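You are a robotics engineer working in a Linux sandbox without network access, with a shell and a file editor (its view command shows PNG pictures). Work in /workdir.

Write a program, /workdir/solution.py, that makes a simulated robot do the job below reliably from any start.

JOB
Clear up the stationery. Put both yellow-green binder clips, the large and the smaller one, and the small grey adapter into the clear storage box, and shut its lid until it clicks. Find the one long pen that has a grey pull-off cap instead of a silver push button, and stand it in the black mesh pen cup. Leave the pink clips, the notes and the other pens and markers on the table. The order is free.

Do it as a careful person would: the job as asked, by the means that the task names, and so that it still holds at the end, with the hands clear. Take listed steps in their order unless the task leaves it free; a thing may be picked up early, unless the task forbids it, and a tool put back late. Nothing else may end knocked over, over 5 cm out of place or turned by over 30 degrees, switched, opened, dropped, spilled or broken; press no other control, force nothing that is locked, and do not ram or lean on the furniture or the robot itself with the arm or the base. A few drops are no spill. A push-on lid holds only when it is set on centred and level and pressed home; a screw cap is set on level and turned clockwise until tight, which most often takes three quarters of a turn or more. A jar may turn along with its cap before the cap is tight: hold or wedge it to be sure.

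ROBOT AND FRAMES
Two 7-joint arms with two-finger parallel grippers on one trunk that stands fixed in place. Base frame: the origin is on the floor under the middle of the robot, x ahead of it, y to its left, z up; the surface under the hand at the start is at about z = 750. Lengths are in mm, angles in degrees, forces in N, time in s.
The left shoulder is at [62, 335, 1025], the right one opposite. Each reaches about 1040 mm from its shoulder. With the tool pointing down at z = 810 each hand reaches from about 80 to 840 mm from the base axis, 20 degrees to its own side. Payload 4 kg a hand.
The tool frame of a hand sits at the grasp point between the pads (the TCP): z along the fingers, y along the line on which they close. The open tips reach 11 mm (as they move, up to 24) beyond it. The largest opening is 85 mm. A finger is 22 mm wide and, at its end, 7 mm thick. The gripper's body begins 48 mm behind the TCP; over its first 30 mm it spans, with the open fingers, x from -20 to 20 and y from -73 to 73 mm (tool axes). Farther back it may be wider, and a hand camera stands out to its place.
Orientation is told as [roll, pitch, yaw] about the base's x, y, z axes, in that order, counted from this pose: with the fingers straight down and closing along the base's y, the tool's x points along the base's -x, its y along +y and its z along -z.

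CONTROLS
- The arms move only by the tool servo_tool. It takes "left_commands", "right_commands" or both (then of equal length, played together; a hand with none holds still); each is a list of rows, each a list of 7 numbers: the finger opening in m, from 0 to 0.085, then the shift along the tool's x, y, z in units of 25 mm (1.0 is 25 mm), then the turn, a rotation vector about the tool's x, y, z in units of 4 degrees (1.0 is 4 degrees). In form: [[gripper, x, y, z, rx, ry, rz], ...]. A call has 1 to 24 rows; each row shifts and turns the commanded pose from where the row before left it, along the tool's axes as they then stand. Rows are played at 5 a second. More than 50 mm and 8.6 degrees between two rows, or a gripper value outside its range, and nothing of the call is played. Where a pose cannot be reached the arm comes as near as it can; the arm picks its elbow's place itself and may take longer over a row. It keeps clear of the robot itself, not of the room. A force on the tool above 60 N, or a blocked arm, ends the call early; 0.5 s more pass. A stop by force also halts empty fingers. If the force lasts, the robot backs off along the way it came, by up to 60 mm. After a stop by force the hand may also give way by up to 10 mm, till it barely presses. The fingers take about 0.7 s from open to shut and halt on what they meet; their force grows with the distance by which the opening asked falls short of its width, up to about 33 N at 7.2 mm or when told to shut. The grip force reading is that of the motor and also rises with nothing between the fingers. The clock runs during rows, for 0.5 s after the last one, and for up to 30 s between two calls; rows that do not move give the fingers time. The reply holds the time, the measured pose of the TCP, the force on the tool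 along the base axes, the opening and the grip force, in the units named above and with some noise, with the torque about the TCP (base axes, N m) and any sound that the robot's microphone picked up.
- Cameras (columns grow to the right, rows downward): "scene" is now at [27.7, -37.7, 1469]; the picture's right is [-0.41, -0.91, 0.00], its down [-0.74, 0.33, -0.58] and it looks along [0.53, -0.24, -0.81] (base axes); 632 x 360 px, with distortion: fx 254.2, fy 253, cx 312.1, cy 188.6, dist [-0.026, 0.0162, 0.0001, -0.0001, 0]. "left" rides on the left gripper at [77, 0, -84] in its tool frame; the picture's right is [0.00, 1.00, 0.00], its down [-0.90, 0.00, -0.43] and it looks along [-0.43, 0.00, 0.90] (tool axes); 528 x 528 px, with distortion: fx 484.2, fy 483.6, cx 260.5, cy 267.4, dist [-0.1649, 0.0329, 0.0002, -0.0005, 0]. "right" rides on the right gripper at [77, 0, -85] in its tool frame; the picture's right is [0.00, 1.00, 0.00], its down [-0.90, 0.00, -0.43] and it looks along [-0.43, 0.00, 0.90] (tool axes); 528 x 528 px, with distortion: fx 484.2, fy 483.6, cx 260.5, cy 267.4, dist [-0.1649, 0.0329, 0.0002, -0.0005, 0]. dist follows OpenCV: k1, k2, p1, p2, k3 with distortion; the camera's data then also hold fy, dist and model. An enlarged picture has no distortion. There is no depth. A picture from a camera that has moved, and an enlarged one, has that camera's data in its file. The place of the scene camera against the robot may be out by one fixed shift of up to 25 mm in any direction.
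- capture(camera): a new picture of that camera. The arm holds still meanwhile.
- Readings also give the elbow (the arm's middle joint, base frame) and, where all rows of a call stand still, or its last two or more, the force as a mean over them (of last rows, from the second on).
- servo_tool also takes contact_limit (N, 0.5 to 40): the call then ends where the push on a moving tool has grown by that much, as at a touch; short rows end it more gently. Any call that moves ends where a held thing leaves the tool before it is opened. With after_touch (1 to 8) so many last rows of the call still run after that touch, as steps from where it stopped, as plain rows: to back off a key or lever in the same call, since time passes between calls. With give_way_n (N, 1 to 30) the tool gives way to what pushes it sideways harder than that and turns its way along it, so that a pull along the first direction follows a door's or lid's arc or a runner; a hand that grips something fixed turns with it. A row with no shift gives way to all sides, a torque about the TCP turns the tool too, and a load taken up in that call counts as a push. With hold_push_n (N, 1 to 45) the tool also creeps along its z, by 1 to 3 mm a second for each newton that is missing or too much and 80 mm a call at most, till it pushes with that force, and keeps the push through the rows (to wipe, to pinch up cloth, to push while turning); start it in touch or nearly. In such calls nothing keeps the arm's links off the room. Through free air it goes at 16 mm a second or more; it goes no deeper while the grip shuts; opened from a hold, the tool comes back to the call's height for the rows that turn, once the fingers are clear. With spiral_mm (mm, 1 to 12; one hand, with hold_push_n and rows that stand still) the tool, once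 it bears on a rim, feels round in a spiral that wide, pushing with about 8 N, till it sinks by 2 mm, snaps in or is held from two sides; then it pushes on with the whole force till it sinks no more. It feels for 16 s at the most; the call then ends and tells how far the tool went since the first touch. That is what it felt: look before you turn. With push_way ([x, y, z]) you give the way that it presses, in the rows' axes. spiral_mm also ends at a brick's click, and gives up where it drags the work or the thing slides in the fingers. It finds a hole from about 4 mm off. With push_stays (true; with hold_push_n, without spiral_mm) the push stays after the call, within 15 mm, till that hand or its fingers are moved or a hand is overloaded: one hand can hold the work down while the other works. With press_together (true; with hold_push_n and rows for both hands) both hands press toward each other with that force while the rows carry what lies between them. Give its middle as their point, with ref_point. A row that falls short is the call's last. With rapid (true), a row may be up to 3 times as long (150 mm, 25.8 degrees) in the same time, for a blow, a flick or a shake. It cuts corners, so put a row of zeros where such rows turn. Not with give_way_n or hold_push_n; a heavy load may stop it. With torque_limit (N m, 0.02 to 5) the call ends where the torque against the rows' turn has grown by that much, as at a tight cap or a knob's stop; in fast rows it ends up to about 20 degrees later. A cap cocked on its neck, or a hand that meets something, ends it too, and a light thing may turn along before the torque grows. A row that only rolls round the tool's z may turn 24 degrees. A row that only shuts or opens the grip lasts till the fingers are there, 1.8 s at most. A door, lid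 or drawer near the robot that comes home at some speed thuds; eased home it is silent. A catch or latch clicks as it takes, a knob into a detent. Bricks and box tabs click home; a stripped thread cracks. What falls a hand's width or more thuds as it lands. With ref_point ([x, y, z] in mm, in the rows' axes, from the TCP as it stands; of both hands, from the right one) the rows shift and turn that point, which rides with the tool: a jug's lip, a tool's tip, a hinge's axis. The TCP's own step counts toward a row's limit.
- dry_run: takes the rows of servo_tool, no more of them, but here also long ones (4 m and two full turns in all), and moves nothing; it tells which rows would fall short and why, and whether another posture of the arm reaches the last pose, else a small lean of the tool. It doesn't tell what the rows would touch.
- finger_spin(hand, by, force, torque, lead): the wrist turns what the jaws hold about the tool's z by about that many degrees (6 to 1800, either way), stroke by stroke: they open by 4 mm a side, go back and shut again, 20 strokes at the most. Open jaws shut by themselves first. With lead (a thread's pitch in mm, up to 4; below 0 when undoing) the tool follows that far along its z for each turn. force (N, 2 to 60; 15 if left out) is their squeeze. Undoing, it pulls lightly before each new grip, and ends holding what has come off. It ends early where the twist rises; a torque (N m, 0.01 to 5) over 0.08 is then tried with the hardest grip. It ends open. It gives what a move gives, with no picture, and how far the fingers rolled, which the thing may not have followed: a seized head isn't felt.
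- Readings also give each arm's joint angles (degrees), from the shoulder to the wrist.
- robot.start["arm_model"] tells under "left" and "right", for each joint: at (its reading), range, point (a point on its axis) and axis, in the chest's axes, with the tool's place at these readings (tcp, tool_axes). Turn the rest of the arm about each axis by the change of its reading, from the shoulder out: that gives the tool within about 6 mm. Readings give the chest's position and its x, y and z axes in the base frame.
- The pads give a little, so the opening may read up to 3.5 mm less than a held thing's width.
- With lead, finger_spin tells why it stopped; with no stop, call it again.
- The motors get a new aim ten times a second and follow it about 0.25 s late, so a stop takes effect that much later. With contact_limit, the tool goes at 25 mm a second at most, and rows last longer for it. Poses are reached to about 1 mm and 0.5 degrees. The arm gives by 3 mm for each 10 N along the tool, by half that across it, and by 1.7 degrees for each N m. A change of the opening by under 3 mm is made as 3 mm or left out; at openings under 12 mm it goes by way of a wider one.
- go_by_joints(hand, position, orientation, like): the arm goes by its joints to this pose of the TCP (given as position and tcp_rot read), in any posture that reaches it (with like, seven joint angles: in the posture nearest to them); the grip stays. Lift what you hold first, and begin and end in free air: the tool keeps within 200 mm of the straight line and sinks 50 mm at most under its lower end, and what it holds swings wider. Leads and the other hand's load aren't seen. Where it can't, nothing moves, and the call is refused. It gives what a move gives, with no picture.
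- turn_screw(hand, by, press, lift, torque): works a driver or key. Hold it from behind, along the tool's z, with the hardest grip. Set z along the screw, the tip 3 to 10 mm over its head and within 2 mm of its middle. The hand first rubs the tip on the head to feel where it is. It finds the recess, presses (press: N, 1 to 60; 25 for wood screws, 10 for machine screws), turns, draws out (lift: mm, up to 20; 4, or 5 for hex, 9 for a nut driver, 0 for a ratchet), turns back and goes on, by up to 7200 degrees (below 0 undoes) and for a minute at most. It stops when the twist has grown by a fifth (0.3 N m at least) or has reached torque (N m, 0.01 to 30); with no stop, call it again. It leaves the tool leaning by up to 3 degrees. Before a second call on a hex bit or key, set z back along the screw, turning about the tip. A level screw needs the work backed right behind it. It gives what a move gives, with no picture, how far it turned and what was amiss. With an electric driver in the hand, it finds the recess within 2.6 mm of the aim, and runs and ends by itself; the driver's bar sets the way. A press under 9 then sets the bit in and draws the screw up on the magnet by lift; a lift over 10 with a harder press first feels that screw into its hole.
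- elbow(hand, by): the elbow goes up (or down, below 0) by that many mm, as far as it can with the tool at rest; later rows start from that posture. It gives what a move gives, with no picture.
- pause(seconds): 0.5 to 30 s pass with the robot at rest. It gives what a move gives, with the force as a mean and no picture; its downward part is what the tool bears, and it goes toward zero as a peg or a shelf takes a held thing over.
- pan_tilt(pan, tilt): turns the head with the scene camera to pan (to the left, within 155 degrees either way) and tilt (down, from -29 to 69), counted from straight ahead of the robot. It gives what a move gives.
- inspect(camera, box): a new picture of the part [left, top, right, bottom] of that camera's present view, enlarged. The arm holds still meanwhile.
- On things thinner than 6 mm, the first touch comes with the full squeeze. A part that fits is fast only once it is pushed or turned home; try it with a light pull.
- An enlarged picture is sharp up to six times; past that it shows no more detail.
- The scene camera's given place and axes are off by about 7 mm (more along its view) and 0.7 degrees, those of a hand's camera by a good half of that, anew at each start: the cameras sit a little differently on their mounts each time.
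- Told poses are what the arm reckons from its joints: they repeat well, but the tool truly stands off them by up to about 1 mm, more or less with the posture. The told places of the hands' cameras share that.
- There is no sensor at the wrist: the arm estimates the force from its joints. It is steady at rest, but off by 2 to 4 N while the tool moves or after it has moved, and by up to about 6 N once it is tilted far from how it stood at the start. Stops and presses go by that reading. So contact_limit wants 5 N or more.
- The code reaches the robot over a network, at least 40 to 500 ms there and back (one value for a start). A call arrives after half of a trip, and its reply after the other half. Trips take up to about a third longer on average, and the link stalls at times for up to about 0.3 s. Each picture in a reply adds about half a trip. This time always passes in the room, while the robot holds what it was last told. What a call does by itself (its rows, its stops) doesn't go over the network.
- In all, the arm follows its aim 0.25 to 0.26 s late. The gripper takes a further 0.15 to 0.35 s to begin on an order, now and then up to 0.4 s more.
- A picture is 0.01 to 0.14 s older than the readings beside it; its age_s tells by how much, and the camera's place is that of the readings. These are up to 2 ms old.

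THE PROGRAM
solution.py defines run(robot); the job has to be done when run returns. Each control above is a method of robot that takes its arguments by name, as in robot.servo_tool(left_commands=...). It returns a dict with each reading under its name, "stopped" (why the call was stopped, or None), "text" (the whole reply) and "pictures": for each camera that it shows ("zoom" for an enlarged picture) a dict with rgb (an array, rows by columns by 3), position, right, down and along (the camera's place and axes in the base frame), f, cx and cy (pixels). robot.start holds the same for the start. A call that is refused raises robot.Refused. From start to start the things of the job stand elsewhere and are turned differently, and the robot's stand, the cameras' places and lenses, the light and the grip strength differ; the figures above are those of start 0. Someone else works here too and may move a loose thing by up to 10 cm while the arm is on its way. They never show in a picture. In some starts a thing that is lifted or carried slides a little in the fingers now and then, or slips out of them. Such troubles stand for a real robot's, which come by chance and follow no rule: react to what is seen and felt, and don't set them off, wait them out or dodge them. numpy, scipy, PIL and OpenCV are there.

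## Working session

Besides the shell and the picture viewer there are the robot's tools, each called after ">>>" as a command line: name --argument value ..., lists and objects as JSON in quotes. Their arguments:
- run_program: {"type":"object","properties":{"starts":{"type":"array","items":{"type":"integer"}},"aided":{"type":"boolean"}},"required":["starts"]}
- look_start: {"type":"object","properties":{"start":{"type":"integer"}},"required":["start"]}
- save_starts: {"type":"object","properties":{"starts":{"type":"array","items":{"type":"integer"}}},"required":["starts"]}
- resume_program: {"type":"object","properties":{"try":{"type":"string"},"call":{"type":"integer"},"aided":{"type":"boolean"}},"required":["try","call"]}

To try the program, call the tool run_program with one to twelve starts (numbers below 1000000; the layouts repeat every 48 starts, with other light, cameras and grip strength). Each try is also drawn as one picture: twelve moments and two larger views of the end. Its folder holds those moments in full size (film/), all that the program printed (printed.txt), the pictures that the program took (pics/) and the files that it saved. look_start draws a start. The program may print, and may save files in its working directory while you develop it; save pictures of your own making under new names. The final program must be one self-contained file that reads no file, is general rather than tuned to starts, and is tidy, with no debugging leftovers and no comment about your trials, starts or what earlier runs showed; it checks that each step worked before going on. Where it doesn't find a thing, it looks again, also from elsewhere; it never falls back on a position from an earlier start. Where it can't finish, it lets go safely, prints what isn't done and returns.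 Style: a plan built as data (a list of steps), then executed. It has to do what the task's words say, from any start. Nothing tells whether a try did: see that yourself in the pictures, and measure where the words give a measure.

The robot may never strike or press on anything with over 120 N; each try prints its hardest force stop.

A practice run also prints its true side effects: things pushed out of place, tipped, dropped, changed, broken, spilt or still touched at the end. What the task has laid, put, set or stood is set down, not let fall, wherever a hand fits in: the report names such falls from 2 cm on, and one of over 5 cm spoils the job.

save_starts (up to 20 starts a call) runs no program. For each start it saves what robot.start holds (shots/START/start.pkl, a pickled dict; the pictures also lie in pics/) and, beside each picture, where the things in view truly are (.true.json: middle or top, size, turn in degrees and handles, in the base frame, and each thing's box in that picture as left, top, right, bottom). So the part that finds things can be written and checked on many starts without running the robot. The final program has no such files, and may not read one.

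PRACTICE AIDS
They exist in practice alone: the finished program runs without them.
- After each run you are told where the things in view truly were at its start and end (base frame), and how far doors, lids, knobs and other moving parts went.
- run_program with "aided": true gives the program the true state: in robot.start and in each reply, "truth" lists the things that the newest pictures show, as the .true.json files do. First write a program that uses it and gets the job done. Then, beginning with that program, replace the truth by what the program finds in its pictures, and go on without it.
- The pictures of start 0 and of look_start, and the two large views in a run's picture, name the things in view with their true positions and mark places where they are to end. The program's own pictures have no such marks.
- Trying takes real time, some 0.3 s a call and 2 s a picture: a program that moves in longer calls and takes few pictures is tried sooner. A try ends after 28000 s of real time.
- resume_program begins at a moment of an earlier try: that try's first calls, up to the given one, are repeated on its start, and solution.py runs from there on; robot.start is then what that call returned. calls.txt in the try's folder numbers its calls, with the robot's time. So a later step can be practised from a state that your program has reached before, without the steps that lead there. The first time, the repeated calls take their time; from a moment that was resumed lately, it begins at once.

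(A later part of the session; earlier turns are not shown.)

```bash
cd /workdir && cat src/c_things.py src/e_plan.py
```

```text
# --------------------------------------------------------------------------- the things

def outline(half_u, half_v, corner, z, count=6):
    """Points round a rectangle with round corners, at the height z."""
    angles = np.concatenate([np.linspace(a, a + 90, count) for a in (0, 90, 180, 270)])
    middles = np.repeat([(1, 1, 0), (-1, 1, 0), (-1, -1, 0), (1, -1, 0)], count, 0) * [half_u - corner, half_v - corner, 0]
    return middles + corner * unit(angles) + z * UP


@dataclass
class Placed:
    """Something that stands on the table, with the frame u (along yaw), v, height above the table."""
    xy: np.ndarray
    yaw: float = 0.0

    @property
    def frame(self):
        return Pose(at_height(self.xy, TABLE), about(2, self.yaw))


@dataclass
class Box(Placed):
    """The storage box; u points to the hinge. The lid's frame is: out from the hinge, v, out of its top."""
    lid: float = 182.0
    rise: float = 0.0

    HALF_U, HALF_V, HEIGHT, FLOOR = 71.5, 111.0, 95.0, 2.5
    HINGE_HEIGHT, LID_TOP = 93.0, 16.5
    SHUT, AJAR, UPRIGHT, OPEN = 0.0, 25.0, 90.0, 182.0

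    @property
    def frame(self):
        return super().frame.moved(self.rise * UP)

    @property
    def lid_frame(self):
        axes = about(2, self.yaw + 180.0) @ about(1, -self.lid)
        return Pose(self.frame.place([self.HALF_U, 0, self.HINGE_HEIGHT]), axes)

    def solids(self):
        body = np.vstack([outline(71.5, 111, 27, 94.5), outline(71.5, 111, 27, 89), outline(68.5, 108, 24, 0.5)])
        lid = np.vstack([outline(73, 113, 29, -3), outline(73, 113, 29, 6), outline(67, 107, 24, 16)]) + [72, 0, 0]
        return [self.frame.place(body), self.lid_frame.place(lid)]

    def from_walls(self, points):
        u, v, z = np.moveaxis(self.frame.local(points), -1, 0)
        across = rounded_rectangle(u, v, self.HALF_U - 2.5, self.HALF_V - 2.5, 25)
        return extruded(np.abs(across) - 2.5, z - self.HEIGHT)

    def from_lid(self, points, closing=False):
        """Distance from the lid or, with `closing`, from all that it sweeps on its way to shut."""
        r, v, h = np.moveaxis(self.lid_frame.local(points), -1, 0)
        if closing:
            ahead = np.clip(wrap(np.degrees(np.arctan2(-h, r)) - self.lid / 2) + self.lid / 2, 0, self.lid)
            c, s, _ = np.moveaxis(unit(ahead), -1, 0)
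            r, h = r * c - h * s, h * c + r * s
        skirt = extruded(rounded_rectangle(r - 73, v, 74, 113, 29), np.abs(h - 1.5) - 5)
        return np.minimum(skirt, extruded(rounded_rectangle(r - 72, v, 69, 109, 25), np.abs(h - 10) - 6.5))

    def distance(self, points):
        return np.minimum(self.from_walls(points), self.from_lid(points))

    def holds(self, xy):
        u, v, _ = self.frame.local(at_height(xy, TABLE))
        return rounded_rectangle(u, v, self.HALF_U, self.HALF_V, 27) < 0


@dataclass
class Cup(Placed):
    RADIUS, HEIGHT, FLOOR = 45.0, 97.0, 3.0

    def solids(self):
        rings = [outline(r, r, r, z, 10) for r, z in ((self.RADIUS, self.HEIGHT - 2), (self.RADIUS - 2, 2))]
        return [self.frame.place(np.vstack(rings))]

    def distance(self, points):
        return extruded(np.abs(length(points[..., :2] - self.xy) - self.RADIUS + 2) - 2, points[..., 2] - TABLE - self.HEIGHT)


@dataclass(frozen=True, eq=False)
class Shape:
    """A loose thing as it lies: balls (u, v, height, radius) that cover it, and the ways to take it.

    A grip is: its place along u, the fingers' line of closing counted from u, the width, and a cost.
    """
    height: float
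    balls: np.ndarray
    grips: tuple
    corners: np.ndarray = None


def clip_shape(depth, width, height, handles):
    corners = [(u * depth / 2, v * width / 2, z) for u, top in ((-1, height), (1, 4)) for v in (-1, 1) for z in (0, top)]
    balls = [(u, v, z + 2 * np.sign(1 - z), 2) for u, v, z in corners] + [(handles * t - 6, 0, 5, 5) for t in (0.6, 1.0)]
    return Shape(height - 2, np.array(balls), ((-2, 90, width, 0),), np.array(corners))


LARGE_CLIP, SMALL_CLIP = clip_shape(21, 32, 11, 47), clip_shape(17, 25, 8.5, 38)
ADAPTER = Shape(12, np.array([(u, v, 6, 6) for u in (-6, 6, 14) for v in (-3, 3)]), ((0, 90, 18, 0), (4, 0, 31, 25)))
PEN = Shape(11, np.array([(u, 0, 6, 6) for u in np.linspace(-64, 64, 9)]), ((50, 90, 12, 0), (-46, 90, 10, 25)))


@dataclass
class Thing(Placed):
    """A clip (u points to its handles), the adapter (to its plug) or the pen (to its cap)."""
    shape: Shape = None
    score: float = 0.0

# --------------------------------------------------------------------------- planning the moves

@dataclass
class Way:
    """An arm's key poses from free air to a goal, the opening to go with, and the cost of going so."""
    arm: Arm
    poses: list
    opening: float
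    cost: float
    index: int = 0
    width: float = 0.0
    onward: list = None


@dataclass
class Load:
    """What a hand holds: the thing as it lay, its frame in the tool's axes, and the width of the grip."""
    thing: Thing
    frame: Pose
    width: float

    @classmethod
    def gripped(cls, thing, way):
        tool = way.poses[-1]
        return cls(thing, Pose(tool.local(thing.frame.point), tool.axes.T @ thing.frame.axes), way.width)

    @property
    def balls(self):
        return np.column_stack([self.frame.place(self.thing.shape.balls[:, :3]), self.thing.shape.balls[:, 3]])


def lowest(poses, balls):
    return (poses.place(balls[:, :3])[..., 2] - balls[:, 3]).min(-1)


def shortfall(value, wanted):
    """A cost that grows from zero, where the value is as wanted, to one, where it is zero."""
    return np.clip(1 - value / wanted, 0, None) ** 2


def cheapest(ways):
    return min(filter(None, ways), key=lambda way: way.cost, default=None)


class Planner:
    """Picks, among many ways of making a move, the one that is easiest to reach and keeps clear of the room."""

    def __init__(self):
        self.box = self.cup = None
        self.stowed = np.zeros((0, 3))

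    def distance(self, points):
        return np.min([np.full(points.shape[:-1], 500.0)] + [thing.distance(points) for thing in (self.box, self.cup) if thing], 0)

    def ceiling(self):
        """The height above which the hands meet nothing."""
        return max([TABLE + 110] + ([self.box.solids()[1][:, 2].max()] if self.box else [])) + 25

    def gap(self, poses, opening, load=None):
        """How far the hand and its load keep from box and cup, or zero if the hand is too low over the table."""
        hand = hand_balls(opening)
        balls = np.vstack([hand, load.balls]) if load else hand
        centres = poses.place(balls[:, :3])
        headroom = np.clip(0.3 * (tip_reach(opening) - hand[:, 2]) - 7, -2, 25)
        high_enough = (centres[:, :len(hand), 2] - hand[:, 3] - headroom).min(-1) > TABLE
        return (self.distance(centres) - balls[:, 3]).min(-1) * high_enough

    def choose(self, arm, keys, cost, opening, load=None, roomy=14.0):
        """The best of a batch of ways, each of which leads through the poses `keys` to the last one."""
        slack = np.min([arm.posture(key.point, key.axes)[1] for key in keys], 0)
        cost = cost + 40 * shortfall(slack, 25)
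        left = np.flatnonzero((slack > 0) & np.isfinite(cost))
        gap = np.full(len(cost), -1.0)
        for part in np.array_split(left, 1 + len(left) // 1000):
            gap[part] = self.gap(keys[-1][part], opening, load)
        left = left[gap[left] > 2]
        left = left[np.argsort(cost[left] + 60 * shortfall(gap[left], roomy))[:250]]
        if not len(left):
            return None
        stops = [keys[0].raised_to(self.ceiling() + 30), *keys]
        for a, b in zip(stops, stops[1:]):
            run = a.point[left] - b.point[left]
            for t in np.linspace(0, 1, 2 + int(length(run).max() / 15))[1:]:
                gap[left] = np.minimum(gap[left], self.gap(b[left].moved(t * run), opening, load))
        cost = np.where(gap[left] > 2, cost[left] + 60 * shortfall(gap[left], roomy), np.inf)
        best = left[cost.argmin()]
        return Way(arm, [key[best] for key in keys], opening, cost.min(), best) if np.isfinite(cost.min()) else None

    def look(self, arm, target, distance, slant=0.0, avoid=()):
        """A pose from which the hand camera has a clear view of the target, other than from the places `avoid`."""
        facing, tilt, heading = grid(np.arange(-150, 151, 15), (0, 12, 25, 38, 50, 62), (-90, -45, 0, 45, 90, 180))
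        azimuth = arm.azimuth(target)
        axes = aim(azimuth + facing, tilt, azimuth + heading)
        sight = axes @ about(0, 14.0 * bool(arm.load and arm.load.thing.shape is PEN)) @ CAMERA_SIGHT
        poses = Pose(target - distance * sight - axes @ CAMERA_PLACE, axes)
        poses = poses.moved(np.maximum(self.ceiling() - lowest(poses, arm.balls()), 0)[:, None] / sight[:, 2:] * sight)
        eyes = poses.place(CAMERA_PLACE)
        slack = arm.posture(poses.point, poses.axes)[1]
        cost = (np.abs(np.degrees(np.arccos(-sight[:, 2])) - slant) + 0.15 * np.abs(facing) + 0.2 * tilt
                + 0.1 * (length(eyes - target) - distance) + 40 * shortfall(slack, 25))
        if target[2] < TABLE + 30:
            rays = target + np.linspace(0.1, 0.7, 25)[:, None, None] * (eyes - target)
            cost += 50 * np.minimum(shortfall(self.distance(rays).min(0), 30), 1)
        for eye in avoid:
            cost += 80 * shortfall(length(eyes - eye), 0.7 * distance)
        cost[(slack < 0) | (sight[:, 2] > -0.4)] = np.inf
        return Way(arm, [poses[cost.argmin()]], arm.opening, cost.min()) if np.isfinite(cost.min()) else None

    def grasp(self, arm, thing, room=None, pitch_wanted=0.0):
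        """A way to put the pads on both sides of the thing, their tips just clear of the table."""
        flip, pitch, roll = grid((0, 180), np.arange(-45, 66, 7.5), (-12, -6, 0, 6, 12))
        ways = []
        for (place, closing, width, extra), play in product(thing.shape.grips, (8.0, 4.5)):
            axes = aim(thing.yaw + closing - 90 + flip) @ about(1, pitch) @ about(0, roll)
            x, side, back = grid(np.linspace(-11, 11, 12), (-1, 1), np.arange(0.5, 16))
            faces = Pose(np.zeros((len(axes), 3)), axes).place(np.stack([x, side * width / 2, tip_reach(width) - back], -1))
            z = TABLE + 1.3 - np.min([(axes @ pad_corners(w).T)[:, 2].min(-1) for w in (width, width + 2 * play)], 0)
            touching = faces[..., 2] + z[:, None] < TABLE + thing.shape.height
            area = 2.0 * np.minimum(touching[:, side < 0].sum(1), touching[:, side > 0].sum(1))
            middle = (faces * touching[..., None]).sum(1) / np.maximum(touching.sum(1), 1)[:, None]
            poses = Pose((thing.frame.place([place, 0, 0]) - middle) * [1, 1, 0] + z[:, None] * UP, axes)
            cost = extra + 3 * (8 - play) + 0.6 * np.abs(pitch - pitch_wanted) + 1.5 * np.abs(roll) + 0.05 * arm.turn_to(axes)
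            cost += np.where(area < 20, np.inf, 60 * shortfall(area, 70))
            if pitch_wanted:
                cost += np.where(axes[:, :, 0] @ unit(thing.yaw) * place > 0, np.inf, 0)
            if room:
                tips = poses.place(pad_corners(width + 2 * play + 6))
                cost += 40 * shortfall(room[0].read(room[1], tips), 3).mean(-1)
            way = self.choose(arm, [poses.backed(110), poses.backed(55), poses], cost, width + 2 * play)
            ways += [replace(way, width=width)] if way else []
        return cheapest(ways)

    def setting(self, load, spots, axes, floor):
        """Poses that bring the load over these spots and just above the floor, and how far it then falls."""
        origin = Pose(np.zeros((len(axes), 3)), axes)
        tips = origin.place(pad_corners(load.width))[..., 2].min(-1)
        z = floor + 2.5 - np.minimum(lowest(origin, load.balls), tips)
        middle = origin.place(load.frame.place([0, 0, load.thing.shape.height / 2]))
        fall = z + middle[:, 2] - floor - load.thing.shape.height / 2
        return Pose((spots - middle) * [1, 1, 0] + z[:, None] * UP, axes), fall

    def into_box(self, arm, load):
        """A way to set the load on the box's floor, beside what lies there; at full stretch, from a little above it."""
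        ways = []
        for us, vs, tilts, headings, lifts in (
                ((-38, -19, 0, 19, 38), (-56, -28, 0, 28, 56), (0, 9, 18, 26), (-40, 0, 40), (0,)),
                ((-50, -40, -28, 28, 40, 50), (-75, -50, -25, 0, 25, 50, 75), (20, 25, 30, 36), (-24, 0, 24), (0, 11, 24))):
            u, v, facing, tilt, heading, lift = grid(us, vs, np.arange(0, 360, 15), tilts, headings, lifts)
            axes = aim(self.box.yaw + facing, tilt, arm.azimuth(self.box.frame.point) + heading)
            poses, fall = self.setting(load, self.box.frame.place(np.stack([u, v, 0 * u], -1)), axes, TABLE + Box.FLOOR)
            poses, fall = poses.moved(lift[:, None] * UP), fall + lift
            cost = 0.5 * tilt + 2 * fall + np.select([fall > 42, fall > 18], [np.inf, 100]) + 0.03 * arm.turn_to(axes)
            cost[(tilt == 0) & (heading != 0)] = np.inf
            low = poses.place(np.vstack([load.balls[:, :3], pad_corners(load.width + 10)]))
            for point in self.box.frame.place(self.stowed):
                cost += 12 * shortfall(length(low - point).min(1), 24)
            ways.append(self.choose(arm, [poses.backed(150), poses.backed(25), poses], cost, load.width + 10, load))
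            if ways[-1] and ways[-1].cost < 50:
                break
        return cheapest(ways)

    def onto_table(self, arm, load, spots, costs):
        """A way to lay the load down on one of these spots, as level as it lay before."""
        index, spin = grid(range(len(spots)), np.arange(0, 360, 20))
        index = index.astype(int)
        poses, _ = self.setting(load, spots[index], about(2, spin) @ load.frame.axes.T, TABLE)
        cost = costs[index] + 0.05 * arm.turn_to(poses.axes)
        return self.choose(arm, [poses.backed(110), poses.backed(25), poses], cost, load.width + 10, load, 40.0)

    def into_cup(self, arm, load):
        """A way to lower the pen upright into the middle of the cup."""
        ends = load.frame.place([(-70, 0, 6), (70, 0, 6)])
        foot, head = ends[np.argsort(-length(ends))]
        down = (foot - head) / length(foot - head)
        upright = turn([0, -np.degrees(np.arctan2(down[0], down[2])), 0])
        spin, tilt, heading = grid(np.arange(0, 360, 10), (0, 5, 10), np.arange(0, 360, 45))
        axes = aim(spin, tilt, heading) @ upright
        poses = Pose(self.cup.frame.place([0, 0, Cup.FLOOR + 2]) - axes @ foot, axes)
        cost = 2 * tilt + 0.1 * np.abs(wrap(bearing(axes[..., 2]) - arm.azimuth(poses.point)))
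        cost += 40 * shortfall(self.gap(poses.backed(40), 40.0), 10)
        return self.choose(arm, [poses.moved((Cup.HEIGHT + 25) * UP), poses.moved(20 * UP), poses], cost, load.width, load)

    def drag(self, arm, thing):
        """A way to lay the shut fingers' tips on the thing and, onward, to draw it into the open."""
        tilt, heading, facing = grid(np.arange(0, 76, 7.5), np.arange(0, 360, 15), (-60, 0, 60))
        axes = aim(heading + facing, tilt, heading)
        corners = Pose(np.zeros((len(axes), 3)), axes).place(pad_corners(0.0))
        low = corners[..., 2] < corners[..., 2].min(-1, keepdims=True) + 3
        tip = (corners * low[..., None]).sum(1) / low.sum(1)[:, None]
        poses = Pose(thing.frame.place([0, 0, thing.shape.height]) - tip, axes)
        cost = 0.5 * tilt + 0.1 * np.abs(facing)
        way = self.choose(arm, [poses.backed(130).moved(8 * UP), poses.moved(8 * UP), poses], cost, 0.0)
        if way is None:
            return None
        shifts = 60 * unit(np.arange(0, 360, 15))
        ends = Pose(way.poses[-1].point + shifts, np.tile(way.poses[-1].axes, (len(shifts), 1, 1)))
        free = np.min([self.gap(ends.moved(-t * shifts), 0.0) for t in (0, 0.3, 0.6)], 0)
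        goals = thing.frame.point + shifts
        above = self.distance(goals[:, None] + np.array([20, 50, 80])[:, None] * UP).min(1)
        merit = np.minimum(above, 90) - 0.2 * length(goals[:, :2] - OPEN_MIDDLE)
        merit[(free < 2) | (arm.posture(ends.point, ends.axes)[1] < 0)] = -np.inf
        return replace(way, onward=[ends[merit.argmax()]]) if np.isfinite(merit.max()) else None

    def behind_lid(self, arm, box, spots, axes):
        """Poses in which the shut fingers just touch the lid from outside, their tips over these spots, with costs."""
        balls, outward = hand_balls(0.0), box.lid_frame.axes[:, 2]
        finger = balls[:, 2] > tip_reach(0.0) - 50
        poses = Pose(box.lid_frame.place(spots) - (tip_reach(0.0) - 4) * axes[..., 2], axes)
        left = np.flatnonzero(arm.posture(poses.point, axes)[1] > -25)
        centres, standoff = poses[left].place(balls[:, :3]), np.zeros(len(left))
        for _ in range(6):
            overlap = balls[finger, 3] - box.from_lid(centres[:, finger] + standoff[:, None, None] * outward)
            standoff += 1.3 * np.maximum(overlap.max(-1), 0)
        centres += standoff[:, None, None] * outward
        poses.point[left] += standoff[:, None] * outward
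        fixed = np.minimum(box.from_walls(centres), centres[..., 2] - TABLE - 15)
        fixed = np.minimum(fixed, self.cup.distance(centres)) if self.cup else fixed
        swept = box.from_lid(centres[:, ~finger], closing=True) - balls[~finger, 3]
        gap = np.min([(fixed - balls[:, 3]).min(-1), swept.min(-1) + 5, arm.posture(poses.point[left], axes[left])[1] + 3], 0)
        cost = np.full(len(axes), np.inf)
        cost[left] = np.where(gap > 4, 100 * shortfall(gap, 22) + standoff, np.inf)
        return poses, cost

    def lid_swing(self, arm):
        """A way for the shut fingers to get behind the lid and, onward, to swing it over."""
        spots = [*product((50, 75, 98, 120), (-92, 92)), *product((45, 62, 80), (-100, 100)), (125, -45), (125, 0), (125, 45)]
        choices = (range(len(spots)), (-90, -45, 0, 45, 90), (38, 50, 62, 72, 82), np.arange(0, 360, 10))
        spot, spin, tilt, heading = grid(*choices)
        spots = np.array([(r, v, Box.LID_TOP + 2) for r, v in spots])[spot.astype(int)]
        axes = aim(heading + spin, tilt, heading)
        angles = np.linspace(Box.AJAR, self.box.lid, 2 + int((self.box.lid - Box.AJAR) / 13))
        total = 0.25 * (125 - spots[:, 0]) + 20 * (np.abs(spots[:, 1]) > 95) + 0.05 * np.abs(spin) + 0.1 * tilt
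        stages, turning = [], 1.5
        for angle in angles:
            near = ndimage.minimum_filter(total.reshape([len(c) for c in choices]), (1, 1, 3, 3), mode=["nearest"] * 3 + ["wrap"])
            total = np.minimum(total, near.ravel() + turning)
            left, poses = np.isfinite(total), Pose(np.zeros((len(axes), 3)), axes)
            reached, cost = self.behind_lid(arm, replace(self.box, lid=angle), spots[left], axes[left])
            poses.point[left] = reached.point
            total[left] += cost / len(angles)
            stages.insert(0, (poses, total))
        start = stages[0][0].moved(9 * self.box.lid_frame.axes[:, 2])
        way = self.choose(arm, [start.backed(110), start], total, 0.0, roomy=7.0)
        if way is None:
            return None
        arc, now = [], way.index
        for poses, total in stages:
            change = np.hypot(tilt - tilt[now], wrap(heading - heading[now]))
            allowed = (spot == spot[now]) & (spin == spin[now]) & (change < (16 if arc else 1))
            now = np.where(allowed, total + turning * (change > 0), np.inf).argmin()
            arc.append(poses[now])
        log('lid swing',spots[now],'spin',spin[now],[unaim(p.axes)[1:] for p in arc[::3]],'cost',way.cost) #DBG
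        return replace(way, onward=arc)

    def lid_press(self, arm):
        """A way to bring the shut fingers' tips down on the lid, near its catch."""
        r, v, tilt, heading = grid((118, 130), (-60, -30, 0, 30, 60), np.arange(0, 61, 7.5), np.arange(-60, 61, 20))
        heading += arm.azimuth(self.box.frame.point)
        axes = aim(heading, tilt, heading)
        corners = Pose(np.zeros((len(axes), 3)), axes).place(pad_corners(0.0))
        low = corners[..., 2] < corners[..., 2].min(-1, keepdims=True) + 0.5
        tip = (corners * low[..., None]).sum(1) / low.sum(1)[:, None]
        poses = Pose(replace(self.box, lid=Box.SHUT).lid_frame.place(np.stack([r, v, 0 * r + Box.LID_TOP], -1)) - tip, axes)
        cost = tilt + 0.3 * np.abs(v) + 0.5 * (130 - r) + 0.05 * arm.turn_to(axes)
        cost += np.where(arm.posture(poses.point - 20 * UP, axes)[1] > 0, 0, np.inf)
        return self.choose(arm, [poses.moved(75 * UP), poses.moved(18 * UP)], cost, 0.0)
```

```bash
cd /workdir && sed -n 1,270p src/f_job.py
```

```text
# --------------------------------------------------------------------------- moving and looking

FEELING = {"step": 20.0, "contact_limit": 12.0}


class Hands:
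    """The robot at its table: moves that keep clear of what is known to stand there, and pictures."""

    def __init__(self, robot):
        self.robot, self.room = robot, Planner()
        self.arms = [Arm(robot, side) for side in ("left", "right")]
        self.scene_camera, self.scene_shift = None, None
        self.dropped_at = None
        for arm in self.arms:
            self.view_of(arm, robot.start["pictures"][arm.side])

    def holder(self):
        return next((arm for arm in self.arms if arm.load), None)

    def move(self, arm, poses, **options):
        """Follows the poses; returns why the move ended early, unless that was the loss of what the hand held."""
        stop, arm.parked = arm.follow(poses, **options), False
        if arm.load and arm.read("width") < 2.0:
            arm.load, self.dropped_at = None, arm.pose.point[:2]
            raise Trouble("the thing slipped out of the fingers")
        return stop

    def move_freely(self, arm, poses, **options):
        stop = self.move(arm, poses, **options)
        if stop:
            raise Trouble(f"the {arm.side} arm stopped on its way ({stop})")

    def back_out(self, arm):
        way, arm.way_out = [pose for pose in arm.way_out if pose.point[2] > arm.pose.point[2] + 1], []
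        for n, pose in enumerate(way):
            arm.way_out = way[n:]
            self.move_freely(arm, [pose], step=35.0 if n else 15.0)
        arm.way_out = []

    def travel(self, arm, goal):
        """Takes the hand out of where it is, over everything, and down to the goal."""
        def over(pose, extra=0.0):
            return arm.eased(pose.moved(max(0.0, self.room.ceiling() + extra - lowest(pose, arm.balls())) * UP))

        self.back_out(arm)
        way = [over(pose) for pose in [arm.pose, *arm.sweep(over(arm.pose), over(goal))]]
        if not arm.can_follow(way + [goal]):
            log('cannot follow',arm.side,[p.point for p in way]) #DBG
            self.move_freely(arm, [over(arm.pose, 70.0)])
            if not arm.swing(over(goal, 70.0)):
                raise Trouble(f"the {arm.side} arm found no way there")
            way = way[-1:]
        if way[-1].point[2] < goal.point[2] + 15:
            self.move_freely(arm, way + [goal])
        else:
            self.move_freely(arm, way)
            self.move_freely(arm, [goal], **FEELING)

    def park(self, arm):
        if not arm.parked:
            self.travel(arm, Pose(np.array([380.0, 430.0 * arm.outward, 1100.0]), aim(-60.0 * arm.outward)))
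            arm.lift_elbow()
            arm.parked = True

    def go(self, arm, goal):
        self.park(self.arms[arm is self.arms[0]])
        self.travel(arm, goal)

    def approach(self, way):
        """Goes along the way as far as its last pose but one."""
        arm = way.arm
        log('approach',arm.side,way.poses[-1].point,np.array(unaim(way.poses[-1].axes)),'cost',way.cost,'open',way.opening,'t',arm.reply['clock']) #DBG
        self.back_out(arm)
        arm.opening = 0.0 if arm.load else way.opening
        self.go(arm, way.poses[0])
        arm.way_out = way.poses[-2::-1]
        self.move_freely(arm, way.poses[1:-1], **FEELING)

    def lower(self, way, tolerance):
        """Goes the last piece of the way by feel; a touch is fine within the tolerance of the goal."""
        stop = self.move(way.arm, way.poses[-1:], step=5.0, contact_limit=9.0)
        short = way.arm.measured().point[2] - way.poses[-1].point[2]
        log('lowered',stop,way.arm.measured().point-way.poses[-1].point,way.arm.read('force'),'w',way.arm.read('width')) #DBG
        if stop and short > tolerance:
            raise Trouble(f"the hand met something {short:.0f} mm above its goal")

    def release(self, way):
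        way.arm.load = None
        way.arm.grip(way.opening)
        self.back_out(way.arm)

    def view_of(self, arm, picture):
        """The hand's picture as a view; the open fingers in it tell where the camera really sits."""
        pose = arm.measured()
        if arm.read("width") > FULL_OPENING - 1.5 and arm.camera_trust < 0.85:
            shift, trust = camera_shift(View(picture), pose)
            if trust > arm.camera_trust and length(shift) < 16:
                arm.camera_shift, arm.camera_trust = shift, trust
            log('camera',arm.side,shift,trust) #DBG
        view = View(picture, pose.axes @ arm.camera_shift)
        view.hide(pose, arm.balls())
        return view

    def picture(self, arm):
        reply = self.robot.capture(camera=arm.side)
        log_truth(reply, arm) #DBG
        return self.view_of(arm, reply["pictures"][arm.side])

    def look(self, target, distance, arms=None, **wishes):
        """A picture of the target from a hand's camera."""
        ways = [self.room.look(arm, target, distance, **wishes) for arm in arms or [self.holder()] * bool(self.holder()) or self.arms]
        way = cheapest(replace(way, cost=way.cost + 25 * way.arm.parked) for way in ways if way)
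        if way is None:
            raise Trouble("no hand camera reaches a view of that place")
        self.back_out(way.arm)
        way.arm.opening = 0.0 if way.arm.load else FULL_OPENING
        self.go(way.arm, way.poses[0])
        return self.picture(way.arm)

    def survey(self):
        """Enlarged pictures of the whole table from the head, with the arms out of the way."""
        for arm in self.arms:
            self.park(arm)
        if self.scene_camera is None:
            self.robot.pan_tilt(pan=0.0, tilt=52.0)
            self.scene_camera = View(self.robot.capture(camera="scene")["pictures"]["scene"])
        near, far = (190, 560), (520, 1150)
        parts = [(near, (-560, -130)), (near, (-190, 240)), (near, (180, 610)), (far, (-560, 60)), (far, (-20, 610))]
        return [self.zoom(np.array(list(product(x, y, (TABLE, TABLE + 50))))) for x, y in parts]

    def zoom(self, points):
        pixels = np.clip(self.scene_camera.project(points), 0, np.array(self.scene_camera.hidden.shape[::-1]) - 1)
        reply = self.robot.inspect(camera="scene", box=[int(v) for v in (*pixels.min(0), *pixels.max(0))])
        log_truth(reply) #DBG
        return self.scene_view(reply["pictures"]["zoom"])

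    def scene_view(self, picture):
        return View(picture, unsure=True) if self.scene_shift is None else View(picture, self.scene_shift)


# --------------------------------------------------------------------------- the job

@dataclass(frozen=True)
class Kind:
    """A kind of loose thing: how it is found, how many there are, where it goes, and how the fingers lean to take it."""
    name: str
    find: object
    count: int
    destination: object
    pitch: float = 0.0


CLIPS = Kind("yellow-green clip", find_clips, 2, Planner.into_box)
ADAPTERS = Kind("adapter", find_adapters, 1, Planner.into_box)
PENS = Kind("capped pen", find_pens, 1, Planner.into_cup, 37.5)
HAND_OVER_COST = 120.0


class Job(Hands):
    def __init__(self, robot):
        super().__init__(robot)
        self.scene, self.table = [], None
        self.expected, self.emptied = {}, []

    def search_places(self):
        """Places that together cover the table, those that box, lid and cup may hide coming first."""
        hiding = [solid.mean(0)[:2] for thing in (self.room.box, self.room.cup) if thing for solid in thing.solids()]
        rows = [[(x, y) for y in range(-380, 450, 200)] for x in (340, 570, 800)]
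        return [xy + 70 * unit(bearing(xy))[:2] for xy in hiding] + [np.array(xy, float) for xy in rows[0] + rows[1][::-1] + rows[2]]

    def look_at_box(self):
        """Measures the box with a hand camera, and its lid's angle if that is in doubt."""
        box, eyes = self.room.box, []
        in_doubt = box.lid not in (Box.SHUT, Box.OPEN)
        for distance, slant in ((460, 15), (520, 35), (580, 15)):
            middle = box.frame.place([0.4 * box.lid, 0, 60])
            view = self.look(middle, distance, slant=slant, avoid=eyes)
            eyes.append(view.position)
            seen = find_box([view], around(middle, 330), None if box.rise else box)
            if seen:
                self.room.box = replace(seen, lid=lid_angle(view, seen)) if in_doubt else seen
                log('box',self.room.box) #DBG
                return
        raise Trouble("the box is not where it stood")

    def look_at_cup(self):
        cup, eyes = self.room.cup, []
        for distance, slant in ((330, 25), (380, 35), (420, 10)):
            view = self.look(cup.frame.place([0, 0, 50]), distance, slant=slant, avoid=eyes)
            eyes.append(view.position)
            seen = find_cup([view], around(cup.xy, 190), cup)
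            if seen:
                self.room.cup = seen
                return
        raise Trouble("the pen cup is not where it stood")

    def find_containers(self):
        """Finds box and cup from the head, or else from the hands; the box then shows how the head's camera is off."""
        self.scene = self.survey()
        rough, self.room.cup = find_box(self.scene, WORK_AREA), find_cup(self.scene, WORK_AREA)
        self.room.box = rough
        for xy in self.search_places():
            if self.room.box and self.room.cup:
                break
            view = self.look(at_height(xy, TABLE + 50), 480)
            self.room.box = self.room.box or find_box([view], around(xy, 350))
            self.room.cup = self.room.cup or find_cup([view], around(xy, 250))
        if self.room.box is None:
            raise Trouble("the box is nowhere to be seen")
        self.look_at_box()
        if rough:
            shift = self.room.box.frame.point - rough.frame.point
            self.scene_shift = shift * (length(shift) < 55)
            self.scene = [self.scene_view(view.data) for view in self.scene]
            self.room.cup = find_cup(self.scene, WORK_AREA) or self.room.cup
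            log('scene shift',shift,self.room.cup) #DBG

    def on_table(self, kind, views, area, cell, least):
        things = [thing for thing in kind.find(views, area, cell) if not self.room.box.holds(thing.xy) and thing.xy[0] < 960]
        log('see',kind.name,[(t.xy,round(t.yaw),t.shape.height,round(t.score,2)) for t in things]) #DBG
        return sorted((thing for thing in things if thing.score > least), key=lambda thing: -thing.score)

    def likely_places(self, kind):
        """Where to look for a thing, the likeliest places first."""
        if kind in self.expected:
            yield self.expected.pop(kind)
        if self.dropped_at is not None:
            xy, self.dropped_at, self.scene = self.dropped_at, None, []
            yield xy
        for thing in self.on_table(kind, self.scene, WORK_AREA, 1.0, 0.25) if self.scene else []:
            if not any(length(thing.xy - xy) < 30 for xy in self.emptied):
                yield thing.xy
        self.scene, self.emptied = self.survey(), []
        yield from (thing.xy for thing in self.on_table(kind, self.scene, WORK_AREA, 1.0, 0.08)[:3])
        yield from self.search_places()

    def look_for(self, kind, xy):
        """A close look round this place, and another one if the thing shows only at the picture's side."""
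        for _ in range(2):
            arms = [arm for arm in self.arms if kind.pitch == 0 or arm.outward > 0]
            view = self.look(at_height(xy, TABLE + 5), 260, arms)
            things = self.on_table(kind, [view], around(xy, 190), 0.6, 0.25)
            if not things:
                return None
            thing = max(things, key=lambda thing: thing.score - length(thing.xy - xy) / 300)
            self.table = free_room([view], around(thing.xy, 130), 1.0)
            if length(thing.xy - xy) < 60:
                break
            xy = thing.xy
        return thing

    def locate(self, kind):
        for xy in self.likely_places(kind):
            thing = self.look_for(kind, xy)
            if thing:
                self.expected[kind] = thing.xy
                return thing
        raise Trouble(f"no {kind.name} is to be seen on the table")

    def plan_grasp(self, kind, thing, arms):
        """The best way to take the thing, with an eye on getting it to its place."""
        ways = []
        for way in filter(None, (self.room.grasp(arm, thing, self.table, kind.pitch) for arm in arms)):
            onward = kind.destination(self.room, way.arm, Load.gripped(thing, way))
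            ways.append(replace(way, cost=way.cost + min(onward.cost if onward else np.inf, HAND_OVER_COST) + 6 * way.arm.parked))
        return cheapest(ways)

    def draw_out(self, kind, thing):
        """Slides a thing that the fingers cannot get round into the open, under their tips."""
```

```bash
cd /workdir && sed -n 270,520p src/f_job.py
```

```text
        """Slides a thing that the fingers cannot get round into the open, under their tips."""
        way = cheapest(self.room.drag(arm, thing) for arm in self.arms)
        if way is None:
            raise Trouble(f"no hand gets at the {kind.name}")
        arm, shift = way.arm, way.onward[0].point - way.poses[-1].point
        self.approach(way)
        self.move(arm, [way.poses[-1].moved(-5 * UP)], step=1.2, contact_limit=6.0)
        log('drag',arm.measured().point-way.poses[-1].point,arm.read('force'),shift) #DBG
        arm.way_out = [pose.moved(shift) for pose in arm.way_out]
        self.expected[kind] = thing.xy + shift[:2]
        self.move_freely(arm, [arm.pose.moved(shift)], step=6.0)

    def take(self, kind):
        """Finds a thing of this kind, makes sure of it from just above, and lifts it."""
        thing, drawn, unconfirmed = self.locate(kind), 0, None
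        for _ in range(6):
            way = self.plan_grasp(kind, thing, self.arms)
            if drawn < 2 and (way is None or way.cost > HAND_OVER_COST + 100):
                self.draw_out(kind, thing)
                thing, drawn = self.locate(kind), drawn + 1
                continue
            if way is None:
                break
            self.approach(way)
            near = self.on_table(kind, [self.picture(way.arm)], around(thing.xy, 120), 0.6, 0.1)
            seen = min(near, key=lambda other: length(other.xy - thing.xy), default=None)
            spin = (seen.yaw - thing.yaw + 90) % 180 - 90 if seen else 0.0
            if seen and length(seen.xy - thing.xy) < 9 and abs(spin) < 14:
                place = thing.frame.local(way.poses[-1].point) * [1, 0, 0]
                way.poses[1:] = [pose.moved(replace(seen, yaw=thing.yaw + spin).frame.place(place) - thing.frame.place(place))
                                 for pose in way.poses[1:]]
                log('corrected',seen.xy-thing.xy,spin) #DBG
                return self.grasp(kind, replace(thing, xy=seen.xy), way)
            if unconfirmed is not None and length(unconfirmed - thing.xy) < 5:
                return self.grasp(kind, thing, way)
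            unconfirmed, thing = thing.xy, self.locate(kind)
        raise Trouble(f"the hand does not get round the {kind.name}")

    def grasp(self, kind, thing, way):
        arm = way.arm
        self.move_freely(arm, [way.poses[-1].backed(25)], step=10.0)
        self.lower(way, 3.0)
        width = arm.grip(0.0)
        log('grip',width,'of',way.width,arm.read('gripper_force'),arm.read('force')) #DBG
        if not 0.55 * way.width < width < way.width + 5:
            arm.grip(way.opening)
            raise Trouble(f"the fingers closed to {width:.0f} mm, not to the {way.width:.0f} mm of the {kind.name}")
        arm.load = Load.gripped(thing, replace(way, width=width + 1))
        self.expected.pop(kind, None)
        self.emptied.append(thing.xy)
        self.back_out(arm)

    def set_down(self, arm):
        """Lays what the hand holds on a bare part of the table that both arms reach; returns the place."""
        for xy in OPEN_MIDDLE + [(0, 0), (0, -200), (0, 200)]:
            plan, free = free_room([self.look(at_height(xy, TABLE), 330, [arm])], around(xy, 200), 2.0)
            spots, free = plan.points[::10, ::10].reshape(-1, 3), free[::10, ::10].ravel()
            needed = length(arm.load.thing.shape.balls[:, :2]).max() + 8
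            costs = np.where(free > needed, 0.1 * length(spots[:, :2] - OPEN_MIDDLE) + 60 * shortfall(free, needed + 40), np.inf)
            way = self.room.onto_table(arm, arm.load, spots, costs)
            if way:
                place = way.poses[-1].place(arm.load.frame.point)[:2]
                self.approach(way)
                self.lower(way, 20.0)
                self.release(way)
                return place
        raise Trouble("there is no bare place to lay the thing down")

    def plan_delivery(self, kind):
        """Takes the thing if no hand has it yet, hands it over by way of the table if need be, and plans its way in."""
        for handed_over in (False, True):
            if not self.holder():
                self.take(kind)
            arm = self.holder()
            ways = {each: kind.destination(self.room, each, arm.load) for each in self.arms}
            own, best = ways[arm], cheapest(ways.values())
            if own and (handed_over or own.cost < HAND_OVER_COST or own.cost < best.cost + 30):
                return own
            self.expected[kind] = self.set_down(arm)
        raise Trouble(f"no arm gets the {kind.name} to its place")

    def put_into_box(self, kind):
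        for _ in range(3):
            way, box = self.plan_delivery(kind), self.room.box
            self.go(way.arm, way.poses[0])
            seen = find_box([self.picture(way.arm)], around(box.xy, 260), box)
            if seen and length(seen.solids()[0] - box.solids()[0]).max() < 11:
                break
            self.look_at_box()
            if length(self.room.box.solids()[0] - box.solids()[0]).max() < 8:
                break
        self.approach(way)
        self.lower(way, 20.0)
        lying = self.room.box.frame.local(way.arm.pose.place(way.arm.load.balls[:, :3]))
        self.room.stowed = np.vstack([self.room.stowed, lying])
        self.release(way)

    def count_in_box(self, kind):
        box = self.room.box
        view = self.look(box.frame.place([0, 0, 35]), 300)
        things = kind.find([view], around(box.xy, 150), 0.6)
        log('in box',kind.name,[(t.xy,round(t.yaw),t.shape.height,round(t.score,2)) for t in things]) #DBG
        return sum(box.holds(thing.xy) and thing.score > 0.3 for thing in things)

    def count_on_table(self, kind):
        self.scene, self.emptied = self.survey(), []
        return len(self.on_table(kind, self.scene, WORK_AREA, 1.0, 0.5))

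    def stow(self, kind, number):
        """Sees to it that this number of things of the kind lie in the box."""
        if self.dropped_at is not None and self.room.box.holds(self.dropped_at) and self.count_in_box(kind) >= number:
            self.dropped_at = None
            return
        self.put_into_box(kind)
        if self.count_in_box(kind) < number and self.count_on_table(kind) > kind.count - number:
            raise Trouble(f"the {kind.name} lies on the table, not in the box")

    def swing_lid(self):
        """Swings the lid over with the shut fingers, until it lies on its catch."""
        self.look_at_box()
        if self.room.box.lid > Box.AJAR:
            way = cheapest(self.room.lid_swing(arm) for arm in self.arms)
            if way is None:
                raise Trouble("no hand gets behind the lid")
            arm = way.arm
            self.approach(way)
            self.move_freely(arm, way.poses[-1:], step=5.0, contact_limit=10.0)
            self.room.box = replace(self.room.box, lid=Box.UPRIGHT)
            stop = self.move(arm, way.onward, step=5.0, step_angle=3.0, contact_limit=14.0)
            arm.way_out = [arm.pose.backed(45).moved(15 * UP)]
            log('swung',stop,arm.read('force')) #DBG
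            self.look_at_box()
        if self.room.box.lid > Box.AJAR:
            raise Trouble(f"the lid still stands open by {self.room.box.lid:.0f} degrees")

    def press_lid(self):
        """Presses the lid near its catch, harder and harder, until it clicks home."""
        self.swing_lid() if self.room.box.lid > Box.AJAR else None
        way = cheapest(self.room.lid_press(arm) for arm in self.arms)
        if way is None:
            raise Trouble("no hand reaches the lid's catch")
        arm, way.arm.heard = way.arm, []
        self.approach(way)
        self.move(arm, [way.poses[-1].moved(-24 * UP)], step=4.0, contact_limit=10.0)
        for _ in range(14):
            push = arm.read("force")[2]
            height = arm.measured().place(pad_corners(0.0))[:, 2].min() - TABLE - Box.HINGE_HEIGHT - Box.LID_TOP
            clicked = any("click" in sound for sound in arm.heard)
            log('press',arm.read('force'),height,clicked) #DBG
            if (clicked and push > 14) or push > 48 or height < -7 or self.move(arm, [arm.pose.moved(-2 * UP)]):
                break
        self.back_out(arm)
        if not (clicked or (push > 14 and height < 2)):
            self.room.box = replace(self.room.box, lid=Box.UPRIGHT)
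            raise Trouble(f"no click at {push:.0f} N, with the lid {height:.0f} mm above its seat")

    def stand_pen(self):
        """Stands the pen on the cup's floor, and makes sure that it is off the table."""
        if self.room.cup is None:
            raise Trouble("the pen cup is nowhere to be seen")
        self.plan_delivery(PENS)
        self.look_at_cup()
        way = self.plan_delivery(PENS)
        self.approach(way)
        self.picture(way.arm) #DBG
        self.lower(way, 20.0)
        self.release(replace(way, opening=36.0))
        if self.count_on_table(PENS):
            raise Trouble("the pen lies on the table, not in the cup")

    def let_go(self):
        """Lays down whatever a hand still holds."""
        if self.holder():
            self.set_down(self.holder())

    def withdraw(self):
        self.let_go()
        for arm in self.arms:
            self.park(arm)


# --------------------------------------------------------------------------- the plan

@dataclass(frozen=True)
class Step:
    name: str
    action: object
    arguments: tuple = ()
    needs: tuple = ()
    tries: int = 6


FIND = Step("find the box and the pen cup", Job.find_containers, tries=2)
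STOW = [Step("put one yellow-green clip into the box", Job.stow, (CLIPS, 1), (FIND,)),
        Step("put the other yellow-green clip into the box", Job.stow, (CLIPS, 2), (FIND,)),
        Step("put the adapter into the box", Job.stow, (ADAPTERS, 1), (FIND,))]
SWING = Step("swing the lid over", Job.swing_lid, (), tuple(STOW), 4)
PLAN = [FIND, *STOW, SWING,
        Step("press the lid shut", Job.press_lid, (), (SWING,), 3),
        Step("stand the capped pen in the cup", Job.stand_pen, (), (FIND,)),
        Step("take the hands clear", Job.withdraw, tries=3)]


def attempt(action, name, tries):
    """Repeats an action until it ends without trouble; returns whether it did."""
    for _ in range(tries):
        try:
            action()
            return True
        except Trouble as trouble:
            print(f"{name}: {trouble}")
            log('TROUBLE',name,trouble) #DBG
    return False


def run(robot):
    job, done = Job(robot), []
    for step in PLAN:
        log('== STEP',step.name,max(a.reply['clock'] for a in job.arms)) #DBG
        if all(need in done for need in step.needs) and attempt(lambda: step.action(job, *step.arguments), step.name, step.tries):
            done.append(step)
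        else:
            attempt(job.let_go, "let go", 2)
    missing = [step.name for step in PLAN if step not in done]
    print("Not done: " + "; ".join(missing) if missing else "Done.")

LAST={} #DBG
def log_truth(reply,arm=None): #DBG
    T=reply.get('truth',[]) #DBG
    for t in T: #DBG
        n=t['name'] #DBG
        if n=='medium binder clip' and not any(u['name']=='medium green clip jaw' and length(np.array(u['centre'])-t['centre'])<10 for u in T): continue #DBG
        if n in('large binder clip','medium binder clip','adapter','capped pen','pen cup','storage box','storage box lid'): #DBG
            v=np.array([*t['centre'],t.get('yaw',t.get('now',0)),t.get('tilt',0)],float) #DBG
            if n not in LAST or np.abs(v-LAST[n]).max()>2.5: #DBG
                log('   TRUTH',reply.get('clock',''),n,v,*(('in tool',arm.measured().local(v[:3]),'model',arm.load.frame.place([0,0,5])) if arm and arm.load and v[2]>765 and n not in('pen cup','storage box','storage box lid') else ())); LAST[n]=v #DBG
```

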